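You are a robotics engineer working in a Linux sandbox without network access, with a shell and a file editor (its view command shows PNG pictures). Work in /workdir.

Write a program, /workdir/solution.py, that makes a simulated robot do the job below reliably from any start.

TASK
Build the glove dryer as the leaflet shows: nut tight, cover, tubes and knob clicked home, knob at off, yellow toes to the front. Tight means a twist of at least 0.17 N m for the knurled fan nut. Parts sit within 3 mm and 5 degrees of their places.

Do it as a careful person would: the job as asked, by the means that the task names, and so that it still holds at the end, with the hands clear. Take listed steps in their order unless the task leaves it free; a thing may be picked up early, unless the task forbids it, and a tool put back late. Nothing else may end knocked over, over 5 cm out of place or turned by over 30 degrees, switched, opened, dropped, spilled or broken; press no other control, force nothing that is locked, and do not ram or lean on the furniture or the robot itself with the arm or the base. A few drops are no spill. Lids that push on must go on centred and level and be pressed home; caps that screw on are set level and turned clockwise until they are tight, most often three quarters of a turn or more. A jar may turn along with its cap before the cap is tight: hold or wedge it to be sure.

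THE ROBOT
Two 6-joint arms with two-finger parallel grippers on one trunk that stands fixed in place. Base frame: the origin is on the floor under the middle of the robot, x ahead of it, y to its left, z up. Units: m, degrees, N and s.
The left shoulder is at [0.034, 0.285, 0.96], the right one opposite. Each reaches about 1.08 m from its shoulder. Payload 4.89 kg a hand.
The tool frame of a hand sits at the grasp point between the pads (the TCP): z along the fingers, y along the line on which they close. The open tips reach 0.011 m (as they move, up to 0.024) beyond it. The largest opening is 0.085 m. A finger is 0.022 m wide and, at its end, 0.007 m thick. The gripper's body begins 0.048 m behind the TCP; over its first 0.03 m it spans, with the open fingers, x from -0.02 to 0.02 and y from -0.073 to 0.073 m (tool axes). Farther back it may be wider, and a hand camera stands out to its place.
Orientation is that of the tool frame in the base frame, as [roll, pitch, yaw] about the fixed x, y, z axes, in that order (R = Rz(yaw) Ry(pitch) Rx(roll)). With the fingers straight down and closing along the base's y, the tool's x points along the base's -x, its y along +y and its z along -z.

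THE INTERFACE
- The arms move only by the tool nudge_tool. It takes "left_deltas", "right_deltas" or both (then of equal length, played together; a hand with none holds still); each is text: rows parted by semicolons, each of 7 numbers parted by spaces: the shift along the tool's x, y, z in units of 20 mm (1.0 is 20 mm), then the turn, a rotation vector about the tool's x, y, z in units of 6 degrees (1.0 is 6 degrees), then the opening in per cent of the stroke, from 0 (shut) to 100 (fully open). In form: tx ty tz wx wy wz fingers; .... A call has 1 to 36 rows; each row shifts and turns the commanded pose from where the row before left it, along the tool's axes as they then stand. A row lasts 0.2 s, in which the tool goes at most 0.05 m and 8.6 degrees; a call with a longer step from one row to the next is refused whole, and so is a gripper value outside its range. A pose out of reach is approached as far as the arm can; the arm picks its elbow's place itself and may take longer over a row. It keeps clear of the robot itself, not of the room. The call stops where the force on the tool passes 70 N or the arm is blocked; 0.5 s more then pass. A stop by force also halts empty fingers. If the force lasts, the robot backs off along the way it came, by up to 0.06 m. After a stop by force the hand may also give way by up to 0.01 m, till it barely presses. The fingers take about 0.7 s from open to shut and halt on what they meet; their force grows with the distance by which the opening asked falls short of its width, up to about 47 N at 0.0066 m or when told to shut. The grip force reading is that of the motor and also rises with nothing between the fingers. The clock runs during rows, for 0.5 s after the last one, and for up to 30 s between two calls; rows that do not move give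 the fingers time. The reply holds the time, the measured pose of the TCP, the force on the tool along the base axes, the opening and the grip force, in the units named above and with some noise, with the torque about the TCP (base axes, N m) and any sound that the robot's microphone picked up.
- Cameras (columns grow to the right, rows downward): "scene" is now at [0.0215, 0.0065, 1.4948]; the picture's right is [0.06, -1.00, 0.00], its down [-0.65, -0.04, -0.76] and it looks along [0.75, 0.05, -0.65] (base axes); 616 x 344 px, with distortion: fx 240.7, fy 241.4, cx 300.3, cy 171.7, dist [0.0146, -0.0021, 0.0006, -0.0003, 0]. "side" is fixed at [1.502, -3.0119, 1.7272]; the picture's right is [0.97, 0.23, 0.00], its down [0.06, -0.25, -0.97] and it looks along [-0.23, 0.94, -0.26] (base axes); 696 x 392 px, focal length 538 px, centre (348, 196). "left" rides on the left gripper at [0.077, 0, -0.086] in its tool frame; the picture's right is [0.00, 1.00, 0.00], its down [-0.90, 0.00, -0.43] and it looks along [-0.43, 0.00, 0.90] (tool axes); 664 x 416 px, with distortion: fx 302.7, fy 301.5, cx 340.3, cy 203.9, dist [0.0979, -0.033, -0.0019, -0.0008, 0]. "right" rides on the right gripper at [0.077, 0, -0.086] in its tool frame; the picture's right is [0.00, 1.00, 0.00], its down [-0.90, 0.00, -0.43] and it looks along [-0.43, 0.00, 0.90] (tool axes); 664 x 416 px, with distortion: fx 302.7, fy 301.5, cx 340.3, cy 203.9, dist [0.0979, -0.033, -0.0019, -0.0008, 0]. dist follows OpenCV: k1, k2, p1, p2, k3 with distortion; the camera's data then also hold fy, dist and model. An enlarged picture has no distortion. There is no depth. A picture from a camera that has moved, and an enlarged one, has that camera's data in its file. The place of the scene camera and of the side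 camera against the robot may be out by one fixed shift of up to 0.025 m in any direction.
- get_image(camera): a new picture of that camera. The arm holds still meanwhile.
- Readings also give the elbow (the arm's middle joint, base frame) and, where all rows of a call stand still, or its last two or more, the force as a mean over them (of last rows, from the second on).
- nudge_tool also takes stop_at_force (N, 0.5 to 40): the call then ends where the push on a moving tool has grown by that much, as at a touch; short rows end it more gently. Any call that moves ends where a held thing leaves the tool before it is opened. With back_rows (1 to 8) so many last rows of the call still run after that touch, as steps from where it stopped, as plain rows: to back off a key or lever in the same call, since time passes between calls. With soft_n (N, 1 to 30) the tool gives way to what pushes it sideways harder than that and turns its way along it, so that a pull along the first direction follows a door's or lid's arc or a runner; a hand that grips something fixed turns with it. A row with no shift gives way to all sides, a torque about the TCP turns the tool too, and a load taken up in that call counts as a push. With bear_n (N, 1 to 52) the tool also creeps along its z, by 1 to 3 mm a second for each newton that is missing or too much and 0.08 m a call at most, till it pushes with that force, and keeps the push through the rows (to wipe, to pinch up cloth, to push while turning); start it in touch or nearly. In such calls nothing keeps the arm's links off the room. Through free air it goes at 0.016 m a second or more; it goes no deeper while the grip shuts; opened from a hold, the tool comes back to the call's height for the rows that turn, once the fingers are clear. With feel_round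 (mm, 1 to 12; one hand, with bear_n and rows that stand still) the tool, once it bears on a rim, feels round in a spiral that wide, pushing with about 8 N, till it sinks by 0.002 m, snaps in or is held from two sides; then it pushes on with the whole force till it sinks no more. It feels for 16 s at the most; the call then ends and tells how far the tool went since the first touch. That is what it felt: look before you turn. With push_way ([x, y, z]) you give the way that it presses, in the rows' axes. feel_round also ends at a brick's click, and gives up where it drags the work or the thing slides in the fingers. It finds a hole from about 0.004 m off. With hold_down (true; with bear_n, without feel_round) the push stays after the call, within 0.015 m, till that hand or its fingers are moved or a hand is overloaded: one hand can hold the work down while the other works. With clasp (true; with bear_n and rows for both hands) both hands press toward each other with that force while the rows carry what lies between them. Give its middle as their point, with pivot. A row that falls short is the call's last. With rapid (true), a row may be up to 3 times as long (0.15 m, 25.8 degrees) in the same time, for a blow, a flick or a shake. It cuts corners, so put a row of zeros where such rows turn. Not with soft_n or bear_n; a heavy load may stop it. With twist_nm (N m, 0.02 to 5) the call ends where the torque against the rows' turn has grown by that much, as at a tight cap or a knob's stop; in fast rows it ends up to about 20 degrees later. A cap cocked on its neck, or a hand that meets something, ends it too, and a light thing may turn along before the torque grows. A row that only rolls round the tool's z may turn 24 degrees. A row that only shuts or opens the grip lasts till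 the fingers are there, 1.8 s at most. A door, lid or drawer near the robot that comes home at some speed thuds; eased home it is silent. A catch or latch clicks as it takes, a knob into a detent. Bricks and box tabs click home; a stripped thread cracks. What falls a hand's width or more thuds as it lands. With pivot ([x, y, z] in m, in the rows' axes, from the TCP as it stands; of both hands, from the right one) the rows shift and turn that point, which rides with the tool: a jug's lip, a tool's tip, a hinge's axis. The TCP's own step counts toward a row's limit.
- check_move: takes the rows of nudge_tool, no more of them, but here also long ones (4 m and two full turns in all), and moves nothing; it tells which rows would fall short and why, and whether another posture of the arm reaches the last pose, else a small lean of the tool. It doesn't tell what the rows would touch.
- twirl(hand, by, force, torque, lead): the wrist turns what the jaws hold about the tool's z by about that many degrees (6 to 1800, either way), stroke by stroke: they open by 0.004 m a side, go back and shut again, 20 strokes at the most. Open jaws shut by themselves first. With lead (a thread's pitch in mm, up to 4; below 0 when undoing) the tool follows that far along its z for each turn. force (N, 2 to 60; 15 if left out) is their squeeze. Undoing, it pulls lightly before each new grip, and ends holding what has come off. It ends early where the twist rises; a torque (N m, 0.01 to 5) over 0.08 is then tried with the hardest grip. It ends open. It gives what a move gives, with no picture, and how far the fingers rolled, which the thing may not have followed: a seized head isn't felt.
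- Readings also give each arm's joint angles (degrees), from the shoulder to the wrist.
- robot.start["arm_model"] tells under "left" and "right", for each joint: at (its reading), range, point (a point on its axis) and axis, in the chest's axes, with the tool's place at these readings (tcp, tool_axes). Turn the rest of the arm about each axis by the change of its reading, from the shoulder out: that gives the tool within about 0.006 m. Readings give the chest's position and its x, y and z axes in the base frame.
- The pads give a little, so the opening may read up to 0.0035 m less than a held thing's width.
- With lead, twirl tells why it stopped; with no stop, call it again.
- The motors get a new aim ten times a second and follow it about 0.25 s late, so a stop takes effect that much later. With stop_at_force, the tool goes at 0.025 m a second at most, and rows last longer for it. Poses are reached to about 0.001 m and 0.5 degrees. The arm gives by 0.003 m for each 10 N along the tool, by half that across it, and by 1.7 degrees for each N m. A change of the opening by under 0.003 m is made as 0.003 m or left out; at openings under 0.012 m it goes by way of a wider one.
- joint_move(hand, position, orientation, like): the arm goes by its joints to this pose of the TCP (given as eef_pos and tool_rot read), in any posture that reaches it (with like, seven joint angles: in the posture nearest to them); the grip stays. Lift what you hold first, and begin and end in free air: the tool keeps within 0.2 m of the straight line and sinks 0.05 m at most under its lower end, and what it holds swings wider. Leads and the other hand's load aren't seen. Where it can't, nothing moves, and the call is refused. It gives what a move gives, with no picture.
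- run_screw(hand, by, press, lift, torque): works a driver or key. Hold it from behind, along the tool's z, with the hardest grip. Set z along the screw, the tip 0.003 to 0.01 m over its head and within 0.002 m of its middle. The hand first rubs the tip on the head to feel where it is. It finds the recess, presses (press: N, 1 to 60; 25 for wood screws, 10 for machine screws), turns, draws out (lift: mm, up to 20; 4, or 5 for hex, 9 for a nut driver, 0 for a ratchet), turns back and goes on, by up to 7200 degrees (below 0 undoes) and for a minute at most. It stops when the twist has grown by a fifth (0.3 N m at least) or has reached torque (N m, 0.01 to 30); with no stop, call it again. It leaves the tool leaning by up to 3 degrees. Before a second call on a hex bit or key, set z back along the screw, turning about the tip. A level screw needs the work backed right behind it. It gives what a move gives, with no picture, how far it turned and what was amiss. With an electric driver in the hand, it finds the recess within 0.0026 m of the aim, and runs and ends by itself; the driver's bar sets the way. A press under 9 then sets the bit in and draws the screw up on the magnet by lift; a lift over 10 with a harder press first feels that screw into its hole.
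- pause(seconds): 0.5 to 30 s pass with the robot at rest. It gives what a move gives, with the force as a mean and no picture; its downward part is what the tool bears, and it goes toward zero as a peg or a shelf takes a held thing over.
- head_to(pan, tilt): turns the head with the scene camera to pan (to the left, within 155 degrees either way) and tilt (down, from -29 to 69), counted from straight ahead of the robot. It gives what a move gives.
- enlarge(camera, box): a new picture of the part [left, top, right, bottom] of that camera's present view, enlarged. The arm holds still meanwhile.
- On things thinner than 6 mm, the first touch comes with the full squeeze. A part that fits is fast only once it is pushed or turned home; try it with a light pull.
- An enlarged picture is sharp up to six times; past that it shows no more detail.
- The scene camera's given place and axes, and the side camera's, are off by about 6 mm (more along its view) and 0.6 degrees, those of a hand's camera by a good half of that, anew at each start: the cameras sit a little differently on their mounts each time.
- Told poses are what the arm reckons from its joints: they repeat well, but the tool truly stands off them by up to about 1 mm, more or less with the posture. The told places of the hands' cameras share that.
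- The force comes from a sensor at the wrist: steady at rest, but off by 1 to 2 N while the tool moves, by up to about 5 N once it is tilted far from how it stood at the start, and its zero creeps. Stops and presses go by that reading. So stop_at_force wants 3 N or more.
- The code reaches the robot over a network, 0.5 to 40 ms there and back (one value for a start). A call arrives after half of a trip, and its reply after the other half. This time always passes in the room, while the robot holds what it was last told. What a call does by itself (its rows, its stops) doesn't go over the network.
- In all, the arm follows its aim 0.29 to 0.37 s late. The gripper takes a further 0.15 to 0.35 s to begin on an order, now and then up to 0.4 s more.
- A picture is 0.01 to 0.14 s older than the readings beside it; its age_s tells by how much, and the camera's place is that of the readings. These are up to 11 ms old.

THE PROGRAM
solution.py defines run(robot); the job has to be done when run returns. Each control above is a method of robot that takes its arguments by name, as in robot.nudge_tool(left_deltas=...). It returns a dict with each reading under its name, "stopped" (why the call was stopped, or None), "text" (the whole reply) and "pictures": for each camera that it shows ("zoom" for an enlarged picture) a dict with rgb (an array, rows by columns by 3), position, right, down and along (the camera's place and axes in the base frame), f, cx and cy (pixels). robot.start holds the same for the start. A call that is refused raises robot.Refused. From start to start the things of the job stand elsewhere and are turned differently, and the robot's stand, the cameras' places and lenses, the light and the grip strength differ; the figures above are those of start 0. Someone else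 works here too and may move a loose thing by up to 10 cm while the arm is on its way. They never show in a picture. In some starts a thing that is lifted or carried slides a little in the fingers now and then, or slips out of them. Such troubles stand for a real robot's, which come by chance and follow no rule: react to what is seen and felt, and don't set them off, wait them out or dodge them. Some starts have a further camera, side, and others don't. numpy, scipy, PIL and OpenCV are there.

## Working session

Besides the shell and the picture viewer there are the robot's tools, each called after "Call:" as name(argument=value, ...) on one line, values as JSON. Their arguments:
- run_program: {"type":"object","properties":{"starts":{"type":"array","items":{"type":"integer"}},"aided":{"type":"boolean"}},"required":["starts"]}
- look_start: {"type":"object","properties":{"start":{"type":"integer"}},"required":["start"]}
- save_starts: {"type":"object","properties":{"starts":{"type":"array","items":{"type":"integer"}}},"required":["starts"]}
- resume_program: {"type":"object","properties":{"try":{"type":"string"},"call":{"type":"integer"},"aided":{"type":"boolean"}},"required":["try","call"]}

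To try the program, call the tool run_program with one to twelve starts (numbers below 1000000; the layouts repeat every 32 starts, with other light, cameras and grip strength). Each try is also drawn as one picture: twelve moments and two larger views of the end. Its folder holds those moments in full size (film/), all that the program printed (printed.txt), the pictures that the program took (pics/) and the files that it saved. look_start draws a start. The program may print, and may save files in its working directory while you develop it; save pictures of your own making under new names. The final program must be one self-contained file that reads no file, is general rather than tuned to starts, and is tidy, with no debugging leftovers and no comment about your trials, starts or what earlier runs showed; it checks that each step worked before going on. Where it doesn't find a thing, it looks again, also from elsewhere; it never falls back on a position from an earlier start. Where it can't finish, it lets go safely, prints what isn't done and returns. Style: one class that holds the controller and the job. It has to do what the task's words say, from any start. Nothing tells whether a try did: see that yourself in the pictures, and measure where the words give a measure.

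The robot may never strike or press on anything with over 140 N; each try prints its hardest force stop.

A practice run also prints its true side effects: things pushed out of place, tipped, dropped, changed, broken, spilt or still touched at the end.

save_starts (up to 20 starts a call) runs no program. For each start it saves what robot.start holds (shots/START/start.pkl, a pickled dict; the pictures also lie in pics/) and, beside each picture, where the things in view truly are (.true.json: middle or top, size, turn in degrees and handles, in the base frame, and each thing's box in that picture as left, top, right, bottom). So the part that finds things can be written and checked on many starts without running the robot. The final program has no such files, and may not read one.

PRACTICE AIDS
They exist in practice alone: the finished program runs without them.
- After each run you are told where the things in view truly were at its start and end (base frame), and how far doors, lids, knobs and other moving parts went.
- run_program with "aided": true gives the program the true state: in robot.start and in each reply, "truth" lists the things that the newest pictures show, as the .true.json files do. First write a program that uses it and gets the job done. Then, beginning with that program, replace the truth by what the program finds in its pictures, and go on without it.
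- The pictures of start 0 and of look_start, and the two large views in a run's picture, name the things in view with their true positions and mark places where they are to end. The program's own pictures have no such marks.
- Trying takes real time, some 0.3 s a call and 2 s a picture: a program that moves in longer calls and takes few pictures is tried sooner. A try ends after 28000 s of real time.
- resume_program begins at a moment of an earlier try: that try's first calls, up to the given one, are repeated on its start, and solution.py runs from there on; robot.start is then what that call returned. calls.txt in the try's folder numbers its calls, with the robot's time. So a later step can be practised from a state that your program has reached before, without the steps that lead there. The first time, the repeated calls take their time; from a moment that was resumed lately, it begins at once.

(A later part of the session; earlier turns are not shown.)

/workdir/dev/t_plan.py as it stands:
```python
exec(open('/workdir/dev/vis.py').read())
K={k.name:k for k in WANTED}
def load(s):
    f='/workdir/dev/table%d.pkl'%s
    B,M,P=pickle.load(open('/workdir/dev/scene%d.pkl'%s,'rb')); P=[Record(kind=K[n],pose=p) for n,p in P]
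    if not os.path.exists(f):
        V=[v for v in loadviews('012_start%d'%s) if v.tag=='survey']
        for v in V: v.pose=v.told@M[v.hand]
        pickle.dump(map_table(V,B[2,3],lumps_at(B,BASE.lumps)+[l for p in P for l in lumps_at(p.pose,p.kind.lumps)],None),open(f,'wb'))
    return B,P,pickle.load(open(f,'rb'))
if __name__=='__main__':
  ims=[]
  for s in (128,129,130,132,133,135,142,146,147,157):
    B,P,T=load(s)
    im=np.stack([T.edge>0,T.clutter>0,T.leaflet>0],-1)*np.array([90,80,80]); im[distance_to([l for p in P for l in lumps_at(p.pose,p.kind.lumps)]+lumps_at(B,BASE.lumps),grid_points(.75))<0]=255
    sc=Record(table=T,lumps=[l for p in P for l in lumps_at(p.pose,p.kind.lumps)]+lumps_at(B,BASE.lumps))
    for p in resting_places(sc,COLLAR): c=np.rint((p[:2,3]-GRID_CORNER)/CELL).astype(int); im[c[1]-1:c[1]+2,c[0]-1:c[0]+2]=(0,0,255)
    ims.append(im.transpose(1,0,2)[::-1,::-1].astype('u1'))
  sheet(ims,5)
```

Call:
run_program(starts=[3026,3058,3090,3122,3154,3186,3218,3031,3063,3095], aided=true)

```text
start 3026: the program ran to its end; ended at 222 s after 167 calls; force stops 0; side effects: none; picture: runs/029_start3026/film.png
truly, at the start (base frame, m): glove dryer base middle [0.867, -0.184, 0.787], turned -95.0 degrees; fan middle [0.723, 0.073, 0.749], turned 168.0 degrees; air filter middle [0.846, 0.313, 0.759], turned -131.0 degrees; scent cartridge middle [1.021, -0.144, 0.76], turned 1.0 degrees; seal collar middle [0.689, 0.355, 0.746], turned 137.0 degrees; boot nozzle middle [0.786, 0.428, 0.77], turned 127.0 degrees; seal collar middle [1.027, 0.02, 0.746], turned 64.0 degrees; boot nozzle middle [1.127, -0.297, 0.77], turned 1.0 degrees; seal collar middle [0.691, 0.171, 0.746], turned 149.0 degrees; glove nozzle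 middle [0.81, 0.021, 0.781], turned 12.0 degrees; seal collar middle [0.772, 0.147, 0.746], turned 24.0 degrees; glove nozzle middle [0.851, -0.418, 0.781], turned -70.0 degrees; knurled fan nut middle [0.685, -0.016, 0.745], turned -180.0 degrees; fan cover middle [0.679, -0.232, 0.77], turned -150.0 degrees; timer knob middle [0.69, -0.123, 0.748], turned -27.0 degrees; long air tube middle [1.008, 0.259, 0.758], turned 21.0 degrees
truly, at the end (base frame, m): glove dryer base middle [0.867, -0.184, 0.787], turned -95.0 degrees; fan middle [0.867, -0.184, 0.814], turned -168.0 degrees; air filter middle [0.846, 0.313, 0.759], turned -131.0 degrees; scent cartridge middle [0.684, 0.116, 0.76], turned 90.0 degrees; seal collar middle [0.689, 0.355, 0.746], turned 137.0 degrees; boot nozzle middle [0.786, 0.428, 0.77], turned 127.0 degrees; seal collar middle [1.027, 0.02, 0.746], turned 64.0 degrees; boot nozzle middle [0.754, 0.247, 0.77], turned 32.0 degrees; seal collar middle [0.691, 0.171, 0.746], turned 149.0 degrees; glove nozzle middle [0.81, 0.021, 0.781], turned 12.0 degrees; seal collar middle [0.772, 0.147, 0.746], turned 24.0 degrees; glove nozzle middle [0.851, -0.418, 0.781], turned -70.0 degrees; knurled fan nut middle [0.685, -0.016, 0.745], turned -180.0 degrees; fan cover middle [0.679, -0.232, 0.77], turned -150.0 degrees; timer knob middle [0.69, -0.123, 0.748], turned -27.0 degrees; long air tube middle [1.008, 0.259, 0.758], turned 21.0 degrees
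t=218 stopped, as DEV: stop; not done: fan nut, filter, cover, knob, cartridge, collar, collar, collar, collar, short tube, short tube, long tube, long tube, glove nozzle, glove nozzle, boot nozzle, boot nozzle

start 3058: the program ran to its end; ended at 224 s after 167 calls; force stops 0; side effects: none; picture: runs/029_start3058/film.png
truly, at the start (base frame, m): glove dryer base middle [0.867, -0.184, 0.787], turned -95.0 degrees; fan middle [0.723, 0.073, 0.749], turned 168.0 degrees; air filter middle [0.846, 0.313, 0.759], turned -131.0 degrees; scent cartridge middle [1.021, -0.143, 0.76], turned 1.0 degrees; seal collar middle [0.689, 0.355, 0.746], turned 137.0 degrees; boot nozzle middle [0.785, 0.429, 0.77], turned 127.0 degrees; seal collar middle [1.027, 0.02, 0.746], turned 64.0 degrees; boot nozzle middle [1.127, -0.296, 0.77], turned 1.0 degrees; seal collar middle [0.691, 0.171, 0.746], turned 150.0 degrees; glove nozzle middle [0.81, 0.021, 0.781], turned 12.0 degrees; seal collar middle [0.772, 0.147, 0.746], turned 24.0 degrees; glove nozzle middle [0.851, -0.418, 0.781], turned -70.0 degrees; knurled fan nut middle [0.685, -0.016, 0.745], turned -179.0 degrees; fan cover middle [0.679, -0.232, 0.77], turned -150.0 degrees; timer knob middle [0.69, -0.123, 0.748], turned -27.0 degrees; long air tube middle [1.008, 0.26, 0.758], turned 21.0 degrees
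truly, at the end (base frame, m): glove dryer base middle [0.867, -0.184, 0.787], turned -95.0 degrees; fan middle [0.867, -0.183, 0.814], turned -152.0 degrees; air filter middle [0.846, 0.313, 0.759], turned -131.0 degrees; scent cartridge middle [0.685, 0.115, 0.76], turned 30.0 degrees; seal collar middle [0.689, 0.355, 0.746], turned 137.0 degrees; boot nozzle middle [0.785, 0.429, 0.77], turned 127.0 degrees; seal collar middle [1.027, 0.02, 0.746], turned 64.0 degrees; boot nozzle middle [0.756, 0.246, 0.77], turned 32.0 degrees; seal collar middle [0.691, 0.171, 0.746], turned 150.0 degrees; glove nozzle middle [0.81, 0.021, 0.781], turned 12.0 degrees; seal collar middle [0.772, 0.147, 0.746], turned 24.0 degrees; glove nozzle middle [0.851, -0.418, 0.781], turned -70.0 degrees; knurled fan nut middle [0.685, -0.016, 0.745], turned -179.0 degrees; fan cover middle [0.679, -0.232, 0.77], turned -150.0 degrees; timer knob middle [0.69, -0.123, 0.748], turned -27.0 degrees; long air tube middle [1.008, 0.26, 0.758], turned 21.0 degrees
t=220 stopped, as DEV: stop; not done: fan nut, filter, cover, knob, cartridge, collar, collar, collar, collar, short tube, short tube, long tube, long tube, glove nozzle, glove nozzle, boot nozzle, boot nozzle

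start 3090: the program ran to its end; ended at 223 s after 165 calls; force stops 0; side effects: none; picture: runs/029_start3090/film.png
truly, at the start (base frame, m): glove dryer base middle [0.867, -0.184, 0.787], turned -95.0 degrees; fan middle [0.723, 0.073, 0.749], turned 168.0 degrees; air filter middle [0.846, 0.313, 0.759], turned -131.0 degrees; scent cartridge middle [1.021, -0.144, 0.76], turned 1.0 degrees; seal collar middle [0.689, 0.355, 0.746], turned 137.0 degrees; boot nozzle middle [0.786, 0.428, 0.77], turned 127.0 degrees; seal collar middle [1.027, 0.02, 0.746], turned 64.0 degrees; boot nozzle middle [1.127, -0.297, 0.77], turned 1.0 degrees; seal collar middle [0.691, 0.171, 0.746], turned 149.0 degrees; glove nozzle middle [0.81, 0.021, 0.781], turned 12.0 degrees; seal collar middle [0.772, 0.147, 0.746], turned 24.0 degrees; glove nozzle middle [0.851, -0.418, 0.781], turned -70.0 degrees; knurled fan nut middle [0.685, -0.016, 0.745], turned -180.0 degrees; fan cover middle [0.679, -0.232, 0.77], turned -150.0 degrees; timer knob middle [0.69, -0.123, 0.748], turned -27.0 degrees; long air tube middle [1.008, 0.259, 0.758], turned 21.0 degrees
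truly, at the end (base frame, m): glove dryer base middle [0.867, -0.184, 0.787], turned -95.0 degrees; fan middle [0.867, -0.184, 0.814], turned -162.0 degrees; air filter middle [0.846, 0.313, 0.759], turned -131.0 degrees; scent cartridge middle [0.684, 0.115, 0.76], turned 30.0 degrees; seal collar middle [0.689, 0.355, 0.746], turned 137.0 degrees; boot nozzle middle [0.786, 0.428, 0.77], turned 127.0 degrees; seal collar middle [1.027, 0.02, 0.746], turned 64.0 degrees; boot nozzle middle [0.755, 0.246, 0.77], turned 32.0 degrees; seal collar middle [0.691, 0.171, 0.746], turned 149.0 degrees; glove nozzle middle [0.81, 0.021, 0.781], turned 12.0 degrees; seal collar middle [0.772, 0.147, 0.746], turned 24.0 degrees; glove nozzle middle [0.851, -0.418, 0.781], turned -70.0 degrees; knurled fan nut middle [0.685, -0.016, 0.745], turned -180.0 degrees; fan cover middle [0.679, -0.232, 0.77], turned -150.0 degrees; timer knob middle [0.69, -0.123, 0.748], turned -27.0 degrees; long air tube middle [1.008, 0.259, 0.758], turned 21.0 degrees
t=219 stopped, as DEV: stop; not done: fan nut, filter, cover, knob, cartridge, collar, collar, collar, collar, short tube, short tube, long tube, long tube, glove nozzle, glove nozzle, boot nozzle, boot nozzle

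start 3122: the program ran to its end; ended at 221 s after 168 calls; force stops 0; side effects: none; picture: runs/029_start3122/film.png
truly, at the start (base frame, m): glove dryer base middle [0.867, -0.184, 0.787], turned -95.0 degrees; fan middle [0.723, 0.073, 0.749], turned 168.0 degrees; air filter middle [0.846, 0.313, 0.759], turned -131.0 degrees; scent cartridge middle [1.021, -0.144, 0.76], turned 1.0 degrees; seal collar middle [0.689, 0.355, 0.746], turned 137.0 degrees; boot nozzle middle [0.786, 0.428, 0.77], turned 127.0 degrees; seal collar middle [1.027, 0.02, 0.746], turned 64.0 degrees; boot nozzle middle [1.127, -0.297, 0.77], turned 1.0 degrees; seal collar middle [0.691, 0.171, 0.746], turned 149.0 degrees; glove nozzle middle [0.81, 0.021, 0.781], turned 12.0 degrees; seal collar middle [0.772, 0.147, 0.746], turned 24.0 degrees; glove nozzle middle [0.851, -0.418, 0.781], turned -70.0 degrees; knurled fan nut middle [0.685, -0.016, 0.745], turned -180.0 degrees; fan cover middle [0.679, -0.232, 0.77], turned -150.0 degrees; timer knob middle [0.69, -0.123, 0.748], turned -27.0 degrees; long air tube middle [1.008, 0.259, 0.758], turned 21.0 degrees
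truly, at the end (base frame, m): glove dryer base middle [0.867, -0.184, 0.787], turned -95.0 degrees; fan middle [0.867, -0.183, 0.814], turned -152.0 degrees; air filter middle [0.846, 0.313, 0.759], turned -131.0 degrees; scent cartridge middle [0.685, 0.116, 0.76], turned 30.0 degrees; seal collar middle [0.689, 0.355, 0.746], turned 137.0 degrees; boot nozzle middle [0.786, 0.428, 0.77], turned 127.0 degrees; seal collar middle [1.027, 0.02, 0.746], turned 64.0 degrees; boot nozzle middle [0.755, 0.248, 0.77], turned 31.0 degrees; seal collar middle [0.691, 0.171, 0.746], turned 149.0 degrees; glove nozzle middle [0.81, 0.021, 0.781], turned 12.0 degrees; seal collar middle [0.772, 0.147, 0.746], turned 24.0 degrees; glove nozzle middle [0.851, -0.418, 0.781], turned -70.0 degrees; knurled fan nut middle [0.685, -0.016, 0.745], turned -180.0 degrees; fan cover middle [0.679, -0.232, 0.77], turned -150.0 degrees; timer knob middle [0.69, -0.123, 0.748], turned -27.0 degrees; long air tube middle [1.008, 0.259, 0.758], turned 21.0 degrees
t=217 stopped, as DEV: stop; not done: fan nut, filter, cover, knob, cartridge, collar, collar, collar, collar, short tube, short tube, long tube, long tube, glove nozzle, glove nozzle, boot nozzle, boot nozzle

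start 3154: the program ran to its end; ended at 267 s after 220 calls; force stops 0; side effects: none; picture: runs/029_start3154/film.png
truly, at the start (base frame, m): glove dryer base middle [0.867, -0.184, 0.787], turned -95.0 degrees; fan middle [0.723, 0.073, 0.749], turned 168.0 degrees; air filter middle [0.846, 0.313, 0.759], turned -131.0 degrees; scent cartridge middle [1.021, -0.144, 0.76], turned 1.0 degrees; seal collar middle [0.689, 0.355, 0.746], turned 137.0 degrees; boot nozzle middle [0.786, 0.428, 0.77], turned 127.0 degrees; seal collar middle [1.027, 0.02, 0.746], turned 64.0 degrees; boot nozzle middle [1.127, -0.297, 0.77], turned 1.0 degrees; seal collar middle [0.691, 0.171, 0.746], turned 149.0 degrees; glove nozzle middle [0.81, 0.021, 0.781], turned 12.0 degrees; seal collar middle [0.772, 0.147, 0.746], turned 24.0 degrees; glove nozzle middle [0.851, -0.418, 0.781], turned -70.0 degrees; knurled fan nut middle [0.685, -0.016, 0.745], turned -180.0 degrees; fan cover middle [0.679, -0.232, 0.77], turned -150.0 degrees; timer knob middle [0.69, -0.123, 0.748], turned -27.0 degrees; long air tube middle [1.008, 0.259, 0.758], turned 21.0 degrees
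truly, at the end (base frame, m): glove dryer base middle [0.867, -0.184, 0.787], turned -95.0 degrees; fan middle [0.866, -0.184, 0.814], turned -136.0 degrees; air filter middle [0.846, 0.313, 0.759], turned -131.0 degrees; scent cartridge middle [0.669, -0.06, 0.76], turned -60.0 degrees; seal collar middle [0.689, 0.355, 0.746], turned 137.0 degrees; boot nozzle middle [0.786, 0.428, 0.77], turned 127.0 degrees; seal collar middle [1.027, 0.02, 0.746], turned 64.0 degrees; boot nozzle middle [1.166, -0.28, 0.77], turned -35.0 degrees; seal collar middle [0.691, 0.171, 0.746], turned 149.0 degrees; glove nozzle middle [0.81, 0.021, 0.781], turned 12.0 degrees; seal collar middle [0.772, 0.147, 0.746], turned 24.0 degrees; glove nozzle middle [0.851, -0.418, 0.781], turned -70.0 degrees; knurled fan nut middle [0.685, -0.016, 0.745], turned -180.0 degrees; fan cover middle [0.679, -0.232, 0.77], turned -150.0 degrees; timer knob middle [0.69, -0.123, 0.748], turned -27.0 degrees; long air tube middle [1.008, 0.259, 0.758], turned 21.0 degrees
t=116 trying again, as the fingers did not close on the boot nozzle as they should
t=197 trying again, as the fingers did not close on the fan as they should
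t=263 stopped, as DEV: stop; not done: fan nut, filter, cover, knob, cartridge, collar, collar, collar, collar, short tube, short tube, long tube, long tube, glove nozzle, glove nozzle, boot nozzle, boot nozzle

start 3186: the program ran to its end; ended at 249 s after 209 calls; force stops 0; side effects: none; picture: runs/029_start3186/film.png
truly, at the start (base frame, m): glove dryer base middle [0.867, -0.184, 0.787], turned -95.0 degrees; fan middle [0.723, 0.073, 0.749], turned 168.0 degrees; air filter middle [0.846, 0.313, 0.759], turned -131.0 degrees; scent cartridge middle [1.021, -0.143, 0.76], turned 1.0 degrees; seal collar middle [0.689, 0.355, 0.746], turned 137.0 degrees; boot nozzle middle [0.785, 0.429, 0.77], turned 127.0 degrees; seal collar middle [1.027, 0.02, 0.746], turned 64.0 degrees; boot nozzle middle [1.127, -0.296, 0.77], turned 1.0 degrees; seal collar middle [0.691, 0.171, 0.746], turned 150.0 degrees; glove nozzle middle [0.81, 0.021, 0.781], turned 12.0 degrees; seal collar middle [0.772, 0.147, 0.746], turned 24.0 degrees; glove nozzle middle [0.851, -0.418, 0.781], turned -70.0 degrees; knurled fan nut middle [0.685, -0.016, 0.745], turned -179.0 degrees; fan cover middle [0.679, -0.232, 0.77], turned -150.0 degrees; timer knob middle [0.69, -0.123, 0.748], turned -27.0 degrees; long air tube middle [1.008, 0.26, 0.758], turned 21.0 degrees
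truly, at the end (base frame, m): glove dryer base middle [0.876, -0.222, 0.787], turned -94.0 degrees; fan middle [0.877, -0.223, 0.814], turned 164.0 degrees; air filter middle [0.846, 0.313, 0.759], turned -131.0 degrees; scent cartridge middle [0.685, 0.23, 0.76], turned 60.0 degrees; seal collar middle [0.689, 0.355, 0.746], turned 137.0 degrees; boot nozzle middle [0.785, 0.429, 0.77], turned 127.0 degrees; seal collar middle [1.027, 0.02, 0.746], turned 64.0 degrees; boot nozzle middle [0.755, 0.246, 0.77], turned 31.0 degrees; seal collar middle [0.691, 0.171, 0.746], turned 150.0 degrees; glove nozzle middle [0.81, 0.021, 0.781], turned 12.0 degrees; seal collar middle [0.772, 0.147, 0.746], turned 24.0 degrees; glove nozzle middle [0.851, -0.418, 0.781], turned -70.0 degrees; knurled fan nut middle [0.685, -0.016, 0.745], turned -179.0 degrees; fan cover middle [0.679, -0.232, 0.77], turned -150.0 degrees; timer knob middle [0.69, -0.123, 0.748], turned -27.0 degrees; long air tube middle [1.008, 0.26, 0.758], turned 21.0 degrees
t=245 stopped, as DEV: stop; not done: fan nut, filter, cover, knob, cartridge, collar, collar, collar, collar, short tube, short tube, long tube, long tube, glove nozzle, glove nozzle, boot nozzle, boot nozzle

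start 3218: the program ran to its end; ended at 222 s after 164 calls; force stops 0; side effects: none; picture: runs/029_start3218/film.png
truly, at the start (base frame, m): glove dryer base middle [0.867, -0.184, 0.787], turned -95.0 degrees; fan middle [0.723, 0.073, 0.749], turned 168.0 degrees; air filter middle [0.846, 0.313, 0.759], turned -131.0 degrees; scent cartridge middle [1.021, -0.144, 0.76], turned 1.0 degrees; seal collar middle [0.689, 0.355, 0.746], turned 137.0 degrees; boot nozzle middle [0.786, 0.428, 0.77], turned 127.0 degrees; seal collar middle [1.027, 0.02, 0.746], turned 64.0 degrees; boot nozzle middle [1.127, -0.297, 0.77], turned 1.0 degrees; seal collar middle [0.691, 0.171, 0.746], turned 149.0 degrees; glove nozzle middle [0.81, 0.021, 0.781], turned 12.0 degrees; seal collar middle [0.772, 0.147, 0.746], turned 24.0 degrees; glove nozzle middle [0.851, -0.418, 0.781], turned -70.0 degrees; knurled fan nut middle [0.685, -0.016, 0.745], turned -180.0 degrees; fan cover middle [0.679, -0.232, 0.77], turned -150.0 degrees; timer knob middle [0.69, -0.123, 0.748], turned -27.0 degrees; long air tube middle [1.008, 0.259, 0.758], turned 21.0 degrees
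truly, at the end (base frame, m): glove dryer base middle [0.867, -0.184, 0.787], turned -95.0 degrees; fan middle [0.867, -0.184, 0.814], turned -152.0 degrees; air filter middle [0.846, 0.313, 0.759], turned -131.0 degrees; scent cartridge middle [0.685, 0.116, 0.76], turned 30.0 degrees; seal collar middle [0.689, 0.355, 0.746], turned 137.0 degrees; boot nozzle middle [0.786, 0.428, 0.77], turned 127.0 degrees; seal collar middle [1.027, 0.02, 0.746], turned 64.0 degrees; boot nozzle middle [0.755, 0.247, 0.77], turned 30.0 degrees; seal collar middle [0.691, 0.171, 0.746], turned 149.0 degrees; glove nozzle middle [0.81, 0.021, 0.781], turned 12.0 degrees; seal collar middle [0.772, 0.147, 0.746], turned 24.0 degrees; glove nozzle middle [0.851, -0.418, 0.781], turned -70.0 degrees; knurled fan nut middle [0.685, -0.016, 0.745], turned -180.0 degrees; fan cover middle [0.679, -0.232, 0.77], turned -150.0 degrees; timer knob middle [0.69, -0.123, 0.748], turned -27.0 degrees; long air tube middle [1.008, 0.259, 0.758], turned 21.0 degrees
t=218 stopped, as DEV: stop; not done: fan nut, filter, cover, knob, cartridge, collar, collar, collar, collar, short tube, short tube, long tube, long tube, glove nozzle, glove nozzle, boot nozzle, boot nozzle

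start 3031: the program ran to its end; ended at 160 s after 136 calls; force stops 0; side effects: none; picture: runs/029_start3031/film.png
truly, at the start (base frame, m): glove dryer base middle [0.87, -0.175, 0.787], turned -90.0 degrees; fan middle [0.658, 0.045, 0.749], turned -162.0 degrees; air filter middle [0.698, 0.357, 0.759], turned 16.0 degrees; scent cartridge middle [0.708, -0.387, 0.76], turned 101.0 degrees; seal collar middle [0.733, 0.451, 0.746], turned 166.0 degrees; boot nozzle middle [0.885, 0.437, 0.77], turned 75.0 degrees; seal collar middle [0.793, 0.037, 0.746], turned -17.0 degrees; boot nozzle middle [1.094, -0.218, 0.77], turned -117.0 degrees; seal collar middle [0.84, 0.345, 0.746], turned -160.0 degrees; glove nozzle middle [0.799, 0.205, 0.781], turned 173.0 degrees; seal collar middle [0.71, 0.252, 0.746], turned -107.0 degrees; glove nozzle middle [0.62, -0.433, 0.781], turned 150.0 degrees; knurled fan nut middle [0.717, 0.077, 0.745], turned -41.0 degrees; fan cover middle [0.794, -0.426, 0.77], turned -167.0 degrees; timer knob middle [0.711, -0.148, 0.748], turned -42.0 degrees; long air tube middle [0.956, 0.314, 0.81], turned 167.0 degrees
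truly, at the end (base frame, m): glove dryer base middle [0.87, -0.175, 0.787], turned -90.0 degrees; fan middle [0.871, -0.175, 0.814], turned -177.0 degrees; air filter middle [0.698, 0.357, 0.759], turned 16.0 degrees; scent cartridge middle [0.708, -0.387, 0.76], turned 101.0 degrees; seal collar middle [0.733, 0.451, 0.746], turned 166.0 degrees; boot nozzle middle [0.885, 0.437, 0.77], turned 75.0 degrees; seal collar middle [0.793, 0.037, 0.746], turned -17.0 degrees; boot nozzle middle [0.676, -0.265, 0.77], turned -27.0 degrees; seal collar middle [0.84, 0.345, 0.746], turned -160.0 degrees; glove nozzle middle [0.799, 0.205, 0.781], turned 173.0 degrees; seal collar middle [0.71, 0.252, 0.746], turned -107.0 degrees; glove nozzle middle [0.62, -0.433, 0.781], turned 150.0 degrees; knurled fan nut middle [0.717, 0.077, 0.745], turned -41.0 degrees; fan cover middle [0.794, -0.426, 0.77], turned -167.0 degrees; timer knob middle [0.711, -0.148, 0.748], turned -42.0 degrees; long air tube middle [0.956, 0.314, 0.81], turned 167.0 degrees
t=157 stopped, as DEV: stop; not done: fan nut, filter, cover, knob, cartridge, collar, collar, collar, collar, short tube, short tube, long tube, long tube, glove nozzle, glove nozzle, boot nozzle, boot nozzle

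start 3063: the program ran to its end; ended at 160 s after 137 calls; force stops 0; side effects: none; picture: runs/029_start3063/film.png
truly, at the start (base frame, m): glove dryer base middle [0.87, -0.175, 0.787], turned -90.0 degrees; fan middle [0.658, 0.045, 0.749], turned -162.0 degrees; air filter middle [0.698, 0.357, 0.759], turned 16.0 degrees; scent cartridge middle [0.708, -0.387, 0.76], turned 101.0 degrees; seal collar middle [0.733, 0.451, 0.746], turned 166.0 degrees; boot nozzle middle [0.885, 0.437, 0.77], turned 75.0 degrees; seal collar middle [0.793, 0.037, 0.746], turned -17.0 degrees; boot nozzle middle [1.094, -0.218, 0.77], turned -117.0 degrees; seal collar middle [0.84, 0.345, 0.746], turned -160.0 degrees; glove nozzle middle [0.799, 0.205, 0.781], turned 173.0 degrees; seal collar middle [0.71, 0.252, 0.746], turned -107.0 degrees; glove nozzle middle [0.62, -0.433, 0.781], turned 150.0 degrees; knurled fan nut middle [0.717, 0.077, 0.745], turned -41.0 degrees; fan cover middle [0.794, -0.426, 0.77], turned -167.0 degrees; timer knob middle [0.711, -0.148, 0.748], turned -42.0 degrees; long air tube middle [0.956, 0.314, 0.81], turned 167.0 degrees
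truly, at the end (base frame, m): glove dryer base middle [0.87, -0.175, 0.787], turned -90.0 degrees; fan middle [0.87, -0.176, 0.814], turned -177.0 degrees; air filter middle [0.698, 0.357, 0.759], turned 16.0 degrees; scent cartridge middle [0.708, -0.387, 0.76], turned 101.0 degrees; seal collar middle [0.733, 0.451, 0.746], turned 166.0 degrees; boot nozzle middle [0.885, 0.437, 0.77], turned 75.0 degrees; seal collar middle [0.793, 0.037, 0.746], turned -17.0 degrees; boot nozzle middle [0.684, -0.252, 0.77], turned 4.0 degrees; seal collar middle [0.84, 0.345, 0.746], turned -160.0 degrees; glove nozzle middle [0.799, 0.205, 0.781], turned 173.0 degrees; seal collar middle [0.71, 0.252, 0.746], turned -107.0 degrees; glove nozzle middle [0.62, -0.433, 0.781], turned 150.0 degrees; knurled fan nut middle [0.717, 0.077, 0.745], turned -41.0 degrees; fan cover middle [0.794, -0.426, 0.77], turned -167.0 degrees; timer knob middle [0.711, -0.148, 0.748], turned -42.0 degrees; long air tube middle [0.956, 0.314, 0.81], turned 167.0 degrees
t=156 stopped, as DEV: stop; not done: fan nut, filter, cover, knob, cartridge, collar, collar, collar, collar, short tube, short tube, long tube, long tube, glove nozzle, glove nozzle, boot nozzle, boot nozzle

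start 3095: the program ran to its end; ended at 184 s after 147 calls; force stops 0; side effects: none; picture: runs/029_start3095/film.png
truly, at the start (base frame, m): glove dryer base middle [0.87, -0.175, 0.787], turned -90.0 degrees; fan middle [0.658, 0.045, 0.749], turned -162.0 degrees; air filter middle [0.698, 0.357, 0.759], turned 16.0 degrees; scent cartridge middle [0.708, -0.387, 0.76], turned 101.0 degrees; seal collar middle [0.733, 0.451, 0.746], turned 166.0 degrees; boot nozzle middle [0.885, 0.437, 0.77], turned 75.0 degrees; seal collar middle [0.793, 0.037, 0.746], turned -17.0 degrees; boot nozzle middle [1.094, -0.218, 0.77], turned -117.0 degrees; seal collar middle [0.84, 0.345, 0.746], turned -160.0 degrees; glove nozzle middle [0.799, 0.205, 0.781], turned 173.0 degrees; seal collar middle [0.71, 0.252, 0.746], turned -107.0 degrees; glove nozzle middle [0.62, -0.433, 0.781], turned 150.0 degrees; knurled fan nut middle [0.717, 0.077, 0.745], turned -41.0 degrees; fan cover middle [0.794, -0.426, 0.77], turned -167.0 degrees; timer knob middle [0.711, -0.148, 0.748], turned -42.0 degrees; long air tube middle [0.956, 0.314, 0.81], turned 167.0 degrees
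truly, at the end (base frame, m): glove dryer base middle [0.87, -0.175, 0.787], turned -90.0 degrees; fan middle [0.87, -0.176, 0.814], turned -177.0 degrees; air filter middle [0.698, 0.357, 0.759], turned 16.0 degrees; scent cartridge middle [0.708, -0.387, 0.76], turned 101.0 degrees; seal collar middle [0.733, 0.451, 0.746], turned 166.0 degrees; boot nozzle middle [0.885, 0.437, 0.77], turned 75.0 degrees; seal collar middle [0.793, 0.037, 0.746], turned -17.0 degrees; boot nozzle middle [0.693, -0.249, 0.77], turned 39.0 degrees; seal collar middle [0.84, 0.345, 0.746], turned -160.0 degrees; glove nozzle middle [0.799, 0.205, 0.781], turned 173.0 degrees; seal collar middle [0.71, 0.252, 0.746], turned -107.0 degrees; glove nozzle middle [0.62, -0.433, 0.781], turned 150.0 degrees; knurled fan nut middle [0.717, 0.077, 0.745], turned -41.0 degrees; fan cover middle [0.794, -0.426, 0.77], turned -167.0 degrees; timer knob middle [0.711, -0.148, 0.748], turned -42.0 degrees; long air tube middle [0.956, 0.314, 0.81], turned 167.0 degrees
t=80 trying again, as the fingers did not close on the boot nozzle as they should
t=181 stopped, as DEV: stop; not done: fan nut, filter, cover, knob, cartridge, collar, collar, collar, collar, short tube, short tube, long tube, long tube, glove nozzle, glove nozzle, boot nozzle, boot nozzle
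```

```bash
cd /workdir; for n in 3026 3058 3090 3122 3154 3186 3218 3031 3063 3095; do echo "== $n"; awk '/next_move.*boot nozzle/{f=1;c=0} f{print; if(++c>15||/bring_over/)f=0}' runs/029_start$n/log.txt | grep -v "plan_route\|park" | cut -c1-200 | grep "next_move\|now\| g[1-9][0-9]\|PRINT\|STOP"; done
```

```text
== 3026
next_move([[fan <0.0000 0.0000 0.0650 l0 h0>]]) = MOVE(boot nozzle right <1.1277 -0.2813 0.7398 l0 h1> tool<1.1156 -0.2990 0.8001 l136 h174> w62 -> <0.7480 0.2600 0.7398 l0 h31> tool<0.7464 0.2386 0.8
    now [boot nozzle <1.1282 -0.2815 0.7398 l0 h1>] est-true [ 1.5  0.6 -0.1] yaw 0.2
  #83 t104  R3 <1.1162 -0.2994 0.8002 l136 h174> w69.6/0.0 g44 F[-1  0  0]  
  #84 t105  R4 <1.1162 -0.2992 0.8144 l136 h174> w69.6/0.0 g44 F[ 0  0 -2] {'stop_at_force': 8} 
== 3058
next_move([[fan <0.0000 0.0000 0.0650 l0 h0>]]) = MOVE(boot nozzle right <1.1276 -0.2812 0.7395 l0 h1> tool<1.1167 -0.2997 0.8029 l136 h174> w64 -> <0.7480 0.2600 0.7395 l0 h31> tool<0.7478 0.2385 0.8
    now [boot nozzle <1.1271 -0.2809 0.7395 l0 h1>] est-true [ 0.4  0.1 -0.5] yaw 0.0
  #84 t105  R3 <1.1163 -0.2987 0.8034 l136 h174> w68.4/0.0 g39 F[ 1 -2  3]  
  #85 t107  R4 <1.1161 -0.2996 0.8172 l136 h174> w68.4/0.0 g39 F[ 2 -2  1] {'stop_at_force': 8} 
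== 3090
next_move([[fan <0.0000 0.0000 0.0650 l0 h0>]]) = MOVE(boot nozzle right <1.1281 -0.2814 0.7402 l0 h2> tool<1.1158 -0.2989 0.8009 l136 h174> w60 -> <0.7480 0.2600 0.7402 l0 h32> tool<0.7461 0.2386 0.8
    now [boot nozzle <1.1280 -0.2811 0.7402 l0 h1>] est-true [1.3 0.9 0.2] yaw 0.4
  #83 t105  R3 <1.1162 -0.2988 0.8016 l136 h174> w69.1/0.0 g38 F[-1  0  2]  
  #84 t107  R4 <1.1159 -0.2976 0.8139 l136 h174> w69.1/0.0 g39 F[-1  0  0] {'stop_at_force': 8} 
== 3122
next_move([[fan <0.0000 0.0000 0.0650 l0 h0>]]) = MOVE(boot nozzle right <1.1280 -0.2817 0.7399 l0 h1> tool<1.1159 -0.2994 0.8002 l136 h174> w62 -> <0.7480 0.2600 0.7399 l0 h31> tool<0.7464 0.2386 0.8
    now [boot nozzle <1.1267 -0.2816 0.7399 l0 h1>] est-true [-0.   0.4 -0. ] yaw -0.0
  #97 t132  R3 <1.1140 -0.2988 0.8026 l136 h174> w67.7/0.0 g37 F[-1  0  6]  
  #98 t133  R4 <1.1147 -0.2999 0.8140 l136 h174> w67.7/0.0 g37 F[0 1 1] {'stop_at_force': 8} 
== 3154
next_move([[fan <0.0000 0.0000 0.0650 l0 h0>]]) = MOVE(boot nozzle right <1.1267 -0.2819 0.7399 l0 h1> tool<1.1158 -0.3004 0.8034 l136 h174> w64 -> <0.7480 0.2600 0.7399 l0 h31> tool<0.7478 0.2385 0.8
    now [boot nozzle <1.1263 -0.2813 0.7399 l0 h1>] est-true [-0.4  0.7 -0. ] yaw 0.2
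  #83 t103  R3 <1.1152 -0.3000 0.8029 l136 h174> w0.0/0.0 g27 F[-1  0 -2]  STOP stopped in row 3 (right hand): the held thing left the tool; the commanded pose is now the measured one
  #84 t105  R3 <1.1153 -0.3000 0.8031 l136 h174> w0.0/0.0 g41 F[-1  0 -1]  
  #86 t109  R3 <1.1153 -0.3000 0.8031 l136 h174> w0.0/0.0 g39 F[-1  0 -1]  
== 3186
next_move([[fan <0.0000 0.0000 0.0650 l0 h0>]]) = MOVE(boot nozzle right <1.1279 -0.2816 0.7401 l0 h1> tool<1.1158 -0.2993 0.8004 l136 h174> w62 -> <0.7480 0.2600 0.7401 l0 h31> tool<0.7464 0.2386 0.8
    now [boot nozzle <1.1269 -0.2812 0.7401 l0 h1>] est-true [ 0.2 -0.2  0.2] yaw 0.1
  #83 t103  R3 <1.1144 -0.2987 0.8014 l136 h174> w68.4/0.0 g39 F[ 0 -1  1]  
  #84 t104  R5 <1.1153 -0.2988 0.8148 l136 h174> w68.4/0.0 g38 F[ 0 -1 -2] {'stop_at_force': 8} 
== 3218
next_move([[fan <0.0000 0.0000 0.0650 l0 h0>]]) = MOVE(boot nozzle right <1.1272 -0.2821 0.7399 l0 h1> tool<1.1152 -0.2998 0.8002 l136 h174> w62 -> <0.7480 0.2600 0.7399 l0 h31> tool<0.7464 0.2386 0.8
    now [boot nozzle <1.1278 -0.2819 0.7399 l0 h1>] est-true [ 1.1  0.2 -0. ] yaw 0.4
  #82 t107  R3 <1.1160 -0.2998 0.8001 l136 h174> w69.2/0.0 g39 F[-1 -1  4]  
  #83 t108  R5 <1.1158 -0.3000 0.8137 l136 h174> w69.2/0.0 g39 F[ 0 -1  1] {'stop_at_force': 8} 
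== 3031
next_move([[fan <0.0000 0.0000 0.0650 l0 h0>]]) = MOVE(boot nozzle right <1.1075 -0.2258 0.7399 l0 h-118> tool<1.0903 -0.2191 0.7973 l138 h55> w61 -> <0.6840 -0.2520 0.7399 l0 h-28> tool<0.6773 -0.269
    now [boot nozzle <1.1070 -0.2245 0.7399 l0 h-117>] est-true [-0.3  0.3 -0. ] yaw -0.2
  #66 t73  R3 <1.0893 -0.2175 0.7968 l138 h55> w63.3/0.0 g45 F[ 1 -1  0]  
  #67 t75  R5 <1.0904 -0.2177 0.8109 l138 h55> w63.3/0.0 g46 F[ 2 -1 -1] {'stop_at_force': 8} 
== 3063
next_move([[fan <0.0000 0.0000 0.0650 l0 h0>]]) = MOVE(boot nozzle right <1.1086 -0.2247 0.7402 l0 h-118> tool<1.0888 -0.2179 0.7958 l138 h21> w48 -> <0.6840 -0.2360 0.7402 l0 h2> tool<0.6879 -0.2565 
    now [boot nozzle <1.1072 -0.2239 0.7402 l0 h-117>] est-true [-0.1  1.   0.2] yaw -0.4
  #66 t74  R3 <1.0866 -0.2165 0.7959 l138 h22> w52.5/0.0 g42 F[ 0 -2  6]  
  #67 t75  R5 <1.0873 -0.2166 0.8095 l138 h22> w52.5/0.0 g41 F[ 1 -2  3] {'stop_at_force': 8} 
== 3095
next_move([[fan <0.0000 0.0000 0.0650 l0 h0>]]) = MOVE(boot nozzle right <1.1084 -0.2254 0.7390 l0 h-117> tool<1.0872 -0.2227 0.7854 l141 h35> w55 -> <0.6840 -0.2520 0.7390 l0 h-27> tool<0.6813 -0.273
    now [boot nozzle <1.1084 -0.2252 0.7390 l0 h-117>] est-true [ 1.  -0.4 -0.9] yaw -0.2
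  #66 t70  R3 <1.0866 -0.2224 0.7863 l141 h35> w47.4/0.0 g38 F[-1  2  2]  
  #68 t74  R3 <1.0868 -0.2228 0.7861 l141 h34> w44.4/0.0 g39 F[-1  2  2]  
  #70 t78  R3 <1.0865 -0.2229 0.7859 l141 h35> w44.0/0.0 g38 F[-1  2  2]  
next_move([[fan <0.0000 0.0000 0.0650 l0 h0>]]) = MOVE(boot nozzle right <1.1012 -0.2189 0.7390 l0 h-81> tool<1.0786 -0.2220 0.7942 l141 h31> w42 -> <0.6840 -0.2360 0.7390 l0 h39> tool<0.6979 -0.2540 
    now [boot nozzle <1.1016 -0.2191 0.7390 l0 h-82>] est-true [ 1.8 -0.2 -0.9] yaw 0.2
  #119 t129  R3 <1.0787 -0.2227 0.7939 l141 h31> w42.5/0.0 g40 F[-1  2 -1]  
  #120 t130  R5 <1.0789 -0.2218 0.8079 l141 h31> w42.5/0.0 g39 F[ 0  2 -1] {'stop_at_force': 8} 
```

```bash
cd /workdir; awk '/next_move.*boot nozzle/{f=1;c=0} f{print; if(++c>30)f=0}' runs/029_start3154/log.txt | cut -c1-220; grep -n "base \|PRINT\|^survey\|next_move" runs/029_start3186/log.txt | cut -c1-200
```

```text
next_move([[fan <0.0000 0.0000 0.0650 l0 h0>]]) = MOVE(boot nozzle right <1.1267 -0.2819 0.7399 l0 h1> tool<1.1158 -0.3004 0.8034 l136 h174> w64 -> <0.7480 0.2600 0.7399 l0 h31> tool<0.7478 0.2385 0.8034 l136 h-156> cost
pick(MOVE(boot nozzle right <1.1267 -0.2819 0.7399 l0 h1> tool<1.1158 -0.3004 0.8034 l136 h174> w64 -> <0.7480 0.2600 0.7399 l0 h31> tool<0.7478 0.2385 0.8034 l136 h-156> cost 18.4 table))
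  park(left)
  plan_route() = route(room 12 cost 0.67 <1.0048 -0.3130 0.9599 l136 h174>) 
  #78 t98  R8 <1.0045 -0.3140 0.9592 l136 h174> w85.2/85.0 g0 F[-1  0 -1]  
  #79 t99  R3 <1.0740 -0.3060 0.8457 l136 h174> w85.2/85.0 g0 F[ 0  0 -1]  
  look_at_part(right, [boot nozzle <1.1267 -0.2819 0.7399 l0 h1>])
    see [view46] fit(sup 0.82 match 0.93 seen 164 vals [-0.4  0.5  0.  -0.  -0.  -0.3  0.7])
    now [boot nozzle <1.1263 -0.2813 0.7399 l0 h1>] est-true [-0.4  0.7 -0. ] yaw 0.2
  #81 t100  R1 <1.1040 -0.3013 0.8158 l136 h174> w85.2/85.0 g0 F[ 0  0 -1]  
  #82 t101  R4 <1.1151 -0.2994 0.8037 l136 h174> w85.2/85.0 g0 F[-1  0 -1] {'stop_at_force': 6} 
  #83 t103  R3 <1.1152 -0.3000 0.8029 l136 h174> w0.0/0.0 g27 F[-1  0 -2]  STOP stopped in row 3 (right hand): the held thing left the tool; the commanded pose is now the measured one
  #84 t105  R3 <1.1153 -0.3000 0.8031 l136 h174> w0.0/0.0 g41 F[-1  0 -1]  
  #85 t107  R3 <1.1153 -0.3000 0.8031 l136 h174> w84.8/85.0 g0 F[-1  0 -1]  
  #86 t109  R3 <1.1153 -0.3000 0.8031 l136 h174> w0.0/0.0 g39 F[-1  0 -1]  
  #87 t111  R3 <1.1153 -0.3000 0.8031 l136 h174> w85.2/85.0 g0 F[-1  0 -2]  
  #88 t114  R3 <1.1153 -0.3000 0.8031 l136 h174> w0.0/0.0 g40 F[-1  0 -1]  
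  #89 t116  R3 <1.1152 -0.3000 0.8030 l136 h174> w85.2/85.0 g0 F[-1  0 -1]  
PRINT trying again, as the fingers did not close on the boot nozzle as they should
free_hands()
  #90 t118  R5 <1.0806 -0.3033 0.8392 l136 h174> w85.2/85.0 g0 F[ 0  0 -2] {'stop_at_force': 15} 
survey()
  park(left)
  park(right)
    plan_route() = route(room 12 cost 1.02 <1.0112 -0.3116 0.9599 l136 h174>) 
    #91 t120  R4 <1.0109 -0.3118 0.9593 l136 h174> w85.2/85.0 g0 F[ 0  0 -1]  
    #92 t123  R14 <0.4206 -0.4497 1.1203 l180 h180> w85.2/85.0 g0 F[0 0 0]  
  #93 t125  L7 <0.5005 0.1802 1.1195 l180 h179> w85.2/85.0 g0 F[-2  0 -1] R7 <0.4997 -0.1801 1.1206 l180 h-179> w85.2/85.0 g0 F[0 0 0]  
  #98 t128  L5 <0.6607 0.1802 1.1202 l180 h-146> w85.2/85.0 g0 F[-1  0 -1] R5 <0.6603 -0.1803 1.1200 l180 h146> w85.2/85.0 g0 F[0 0 0]  
  #103 t129  L5 <0.7807 0.1804 1.1199 l175 h174> w85.2/85.0 g0 F[-2  1  0] R5 <0.7796 -0.1806 1.1191 l175 h-174> w85.2/85.0 g0 F[0 0 0]  
  #108 t131  L4 <0.8302 0.1998 1.1208 l158 h-166> w85.2/85.0 g0 F[-1  1  0] R4 <0.8295 -0.2002 1.1205 l158 h166> w85.2/85.0 g0 F[-1  0 -1]  
1:survey()
39:  base <0.8678 -0.1836 0.7401 l0 h-95> est-true [0.8 0.4 0.1] yaw 0.1 parts 18 of 18
58:next_move([[fan <0.0000 0.0000 0.0650 l0 h0>]]) = MOVE(long tube right <0.9235 -0.4058 0.7401 l0 h-15> tool<0.9235 -0.4058 0.8672 l180 h165> w36 -> <0.7320 -0.0920 0.7401 l0 h15> tool<0.7320 -0.092
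87:next_move([[fan <0.0000 0.0000 0.0650 l0 h0>]]) = MOVE(boot nozzle right <1.1279 -0.2816 0.7401 l0 h1> tool<1.1158 -0.2993 0.8004 l136 h174> w62 -> <0.7480 0.2600 0.7401 l0 h31> tool<0.7464 0.2386 
117:survey()
130:    base [8] fit(sup 0.61 match 0.77 seen 3317 vals [-0.1  0.   0.  -0.  -0.  -0.  -0. ]) est-true [0.6 0.4 0.1] yaw 0.1
131:  base <0.8676 -0.1836 0.7401 l0 h-95> est-true [0.6 0.4 0.1] yaw 0.1 parts 18 of 18
150:next_move([[fan <0.0000 0.0000 0.0650 l0 h0>]]) = MOVE(cartridge right <1.0215 -0.1437 0.7401 l0 h1> tool<1.0155 -0.1438 0.7885 l160 h-179> w16 -> <0.6840 0.2280 0.7401 l0 h60> tool<0.6810 0.2228 
180:survey()
192:    base [8] fit(sup 0.07 match 0.32 seen 3305 vals [-2.3  4.  -0.  -0.   0.  -0.  -0. ]) est-true [-10.7  42.3   0.1] yaw -1.0
193:    base [8] fit(sup 0.13 match 0.32 seen 3286 vals [12.6  6.1 -0.   0.   0.   0.6 -0. ]) est-true [ 4.2 44.5  0.1] yaw -0.4
194:  base <0.8756 -0.2227 0.7399 l0 h-94> est-true [-0.4 -0.7 -0.1] yaw -0.3 parts 18 of 18
213:next_move([[fan <0.0000 0.0000 0.0650 l0 h0>]]) = MOVE(fan right <0.7228 0.0729 0.7401 l0 h15> tool<0.7228 0.0729 0.7645 l180 h-165> w42 -> <0.8756 -0.2227 0.8049 l0 h11> tool<0.8756 -0.2227 0.829
234:  base [view116] fit(sup 0.62 match 0.89 seen 290 vals [ 0.7  0.3 -0.   0.  -0.  -0.2 -0. ]) est-true [ 0.3 -0.4 -0.1] yaw -0.4
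247:  base [view117] fit(sup 0.62 match 0.74 seen 338 vals [-0.2 -0.2 -0.   0.  -0.   0.  -0. ]) est-true [ 0.  -0.7 -0.1] yaw -0.4
250:PRINT stopped, as DEV: stop; not done: fan nut, filter, cover, knob, cartridge, collar, collar, collar, collar, short tube, short tube, long tube, long tube, glove nozzle, glove nozzle, boot nozzl
```

```bash
cd /workdir; sed -n 150,181p runs/029_start3186/log.txt | cut -c1-170 | grep "#\|survey\|PRINT"; cat dev/t_job.py | head -40; ls runs/029_start3154/v/state*
```

```text
  #135 t159  R13 <0.9267 -0.1634 0.9592 l160 h-179> w29.6/30.0 g0 F[ 0 -1  0]  
  #136 t160  R3 <0.9945 -0.1431 0.8446 l160 h-179> w29.6/30.0 g0 F[0 0 0]  
  #138 t161  R1 <1.0054 -0.1432 0.8123 l160 h-179> w29.6/30.0 g0 F[ 0  0 -1]  
  #139 t163  R5 <1.0144 -0.1427 0.7884 l160 h-179> w29.6/30.0 g0 F[0 0 0] {'stop_at_force': 6} 
  #140 t165  R3 <1.0145 -0.1427 0.7883 l160 h-179> w16.0/0.0 g38 F[0 0 0]  
  #141 t166  R5 <1.0137 -0.1429 0.8021 l160 h-179> w16.0/0.0 g39 F[-1  0 -1] {'stop_at_force': 8} 
    #142 t170  R5 <1.0026 -0.1466 0.9082 l160 h-179> w16.0/0.0 g38 F[ 0  0 -1]  
    #143 t174  R12 <0.7757 0.0181 0.9082 l161 h-150> w16.0/0.0 g38 F[ 0 -1  0]  
    #144 t176  R10 <0.6812 0.2231 0.8330 l160 h-120> w16.0/0.0 g39 F[ 1 -1  0]  
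  #146 t179  R2 <0.6821 0.2239 0.7980 l160 h-120> w16.0/0.0 g39 F[ 1 -1  0] {'stop_at_force': 6} 
  #147 t181  R11 <0.6823 0.2238 0.7939 l160 h-120> w16.0/0.0 g38 F[1 0 1] {'stop_at_force': 3.5} STOP stopped in row 8 (right hand): the force on the tool changed by as m
    #148 t182  R3 <0.6823 0.2238 0.7938 l160 h-120> w30.0/30.0 g0 F[ 1 -1  0]  
    #149 t184  R6 <0.6718 0.2063 0.8497 l160 h-120> w30.0/30.0 g0 F[0 0 0]  
    #150 t188  R17 <0.4188 -0.4485 1.1205 l180 h-180> w30.0/30.0 g0 F[0 0 0]  
survey()
exec(open('/workdir/dev/t_plan.py').read().rsplit("if __name__",1)[0])
def job(B,P,T,filled=()):
    j=GloveDryer.__new__(GloveDryer); j.steps=leaflet_steps(); j.places=[p for st in j.steps for p in st]; j.base=B; j.table=T; j.load=None; j.built=BASE.mesh; j.cover=j.places[3]; j.slides=[np.zeros(3)]
    j.parts=P
    for p,f in zip(j.places,filled): p.filled=f
    return j
def settle_on(B,k,p):
    p=p.copy(); p[2,3]+=B[2,3]-apply(p,k.mesh.corners)[:,2].min(); return loose(k,p)
def loadany(a):
    if '_' not in a:
        B,P,T=load(int(a)); return B,[settle_on(B,p.kind,p.pose) for p in P],T
    d=pickle.load(open(sorted(glob.glob('/workdir/runs/%s/v/state*.pkl'%a))[0],'rb')); return d['base'],[loose(K[n],p) for n,p in d['parts']],d.get('table') or pickle.load(open('/workdir/runs/%s/v/%s'%(a,d['tablefile']),'rb'))
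def dry(s,B,P,T,routes=True,filled=(),only=None):
    j=job(B,P,T,filled)
    aim={h:as_right_arm(h,PARKED) for h in HANDS}; out=[]; t=time.process_time(); n=0
    for step in j.steps:
        for _ in range(16):
            if all(p.filled for p in step): break
            j.cover.fast=j.cover.filled; t0=time.process_time(); legs=j.needed_slide(step)
            if legs:
                out.append('SLIDE %s after %d (%.0fs)'%(np.round(legs,3).tolist(),sum(p.filled for p in j.places),time.process_time()-t0)); j.slides+=legs; B=j.base=shift(*sum(legs))@j.base; continue
            try: m=j.next_move(step)
            except Setback as e:
                pl=j.most_hemmed_in([q for q in step if not q.filled]); c=[p for p in j.parts if p.kind is pl.kind]
                out.append('\n  FAIL %s site %.1f %s\n'%(pl.kind.name,site_options(j.scene(),pl,B).costs.min(),[(apply(p.pose,[p.kind.mesh.centre])[0,:2].round(2),round(heading(p.pose[:3,2 if 80<lean(p.pose)<100 else 0])),round(options(j.scene(p),p.kind,p.pose[None]).costs.min(),1)) for p in c])); pl.filled=True
                if c: j.forget(c[0])
                continue
            a,b=m.start@m.grip.pose,m.end@m.grip.pose; k=m.part.kind; back=shift(0,0,-m.grip.back); n+=1; rr=''
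            sc=j.scene(m.part); ca=tool_costs(sc,m.hand,a[None],[m.grip],.014)[0]; cb=tool_costs(sc,m.hand,b[None],[m.grip],m.place.travel+.005 if m.place else .014)[0]
            if routes:
                r1=plan_route(j.scene(),m.hand,aim[m.hand],a@back,m.grip.width+PLAY,[]); cg=outer_points(k,inverse(m.grip.pose)); tr=m.place.travel if m.place else .004
                hv=raised(m.hand,b,b[2,3]+tr+.035); r2=plan_route(sc,m.hand,raised(m.hand,a,a[2,3]+.014),hv,m.grip.width,cg); r3=plan_route(sc,m.hand,hv,shift(0,0,tr+.004)@b,m.grip.width,cg)
                r4=plan_route(j.scene(m.part,filled=[m.place] if m.place else []),m.hand,b@back,as_right_arm(m.hand,PARKED),m.grip.width+PLAY,[])
                rr=''.join(' R%d:%.0f/%.1f'%(i,r.room*1e3,r.cost) for i,r in enumerate((r1,r2,r3,r4)) if r.room<.002 or r.cost>6)
                aim={h:as_right_arm(h,PARKED) for h in HANDS}; aim[m.hand]=b@back
            if not m.place or rr or max(ca,cb)>3 or m.grip.penalty>0: out.append('%s%s w%.0f %s%.0f:%.0f>%.0f:%.0f%s'%(k.name[-3:] if k is NUT else k.name[:4],'' if m.place else '~' if lean(m.end)<1 or lean(m.end)>179 else '_',m.grip.width*1e3,m.hand[0].upper(),180-lean(a),ca,180-lean(b),cb,rr))
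            j.forget(m.part)
            if m.place: m.place.filled=True
            else: j.parts.append(loose(k,m.end))
    if len(j.slides)>1: out.append('BACK %s'%bool(best_hold(j.scene(empty=j.cover),COVER,COVER.grips,[j.base@j.cover.pose],0)))
runs/029_start3154/v/state0062.pkl
runs/029_start3154/v/state0077.pkl
runs/029_start3154/v/state0132.pkl
runs/029_start3154/v/state0147.pkl
runs/029_start3154/v/state0199.pkl
runs/029_start3154/v/state0218.pkl
```

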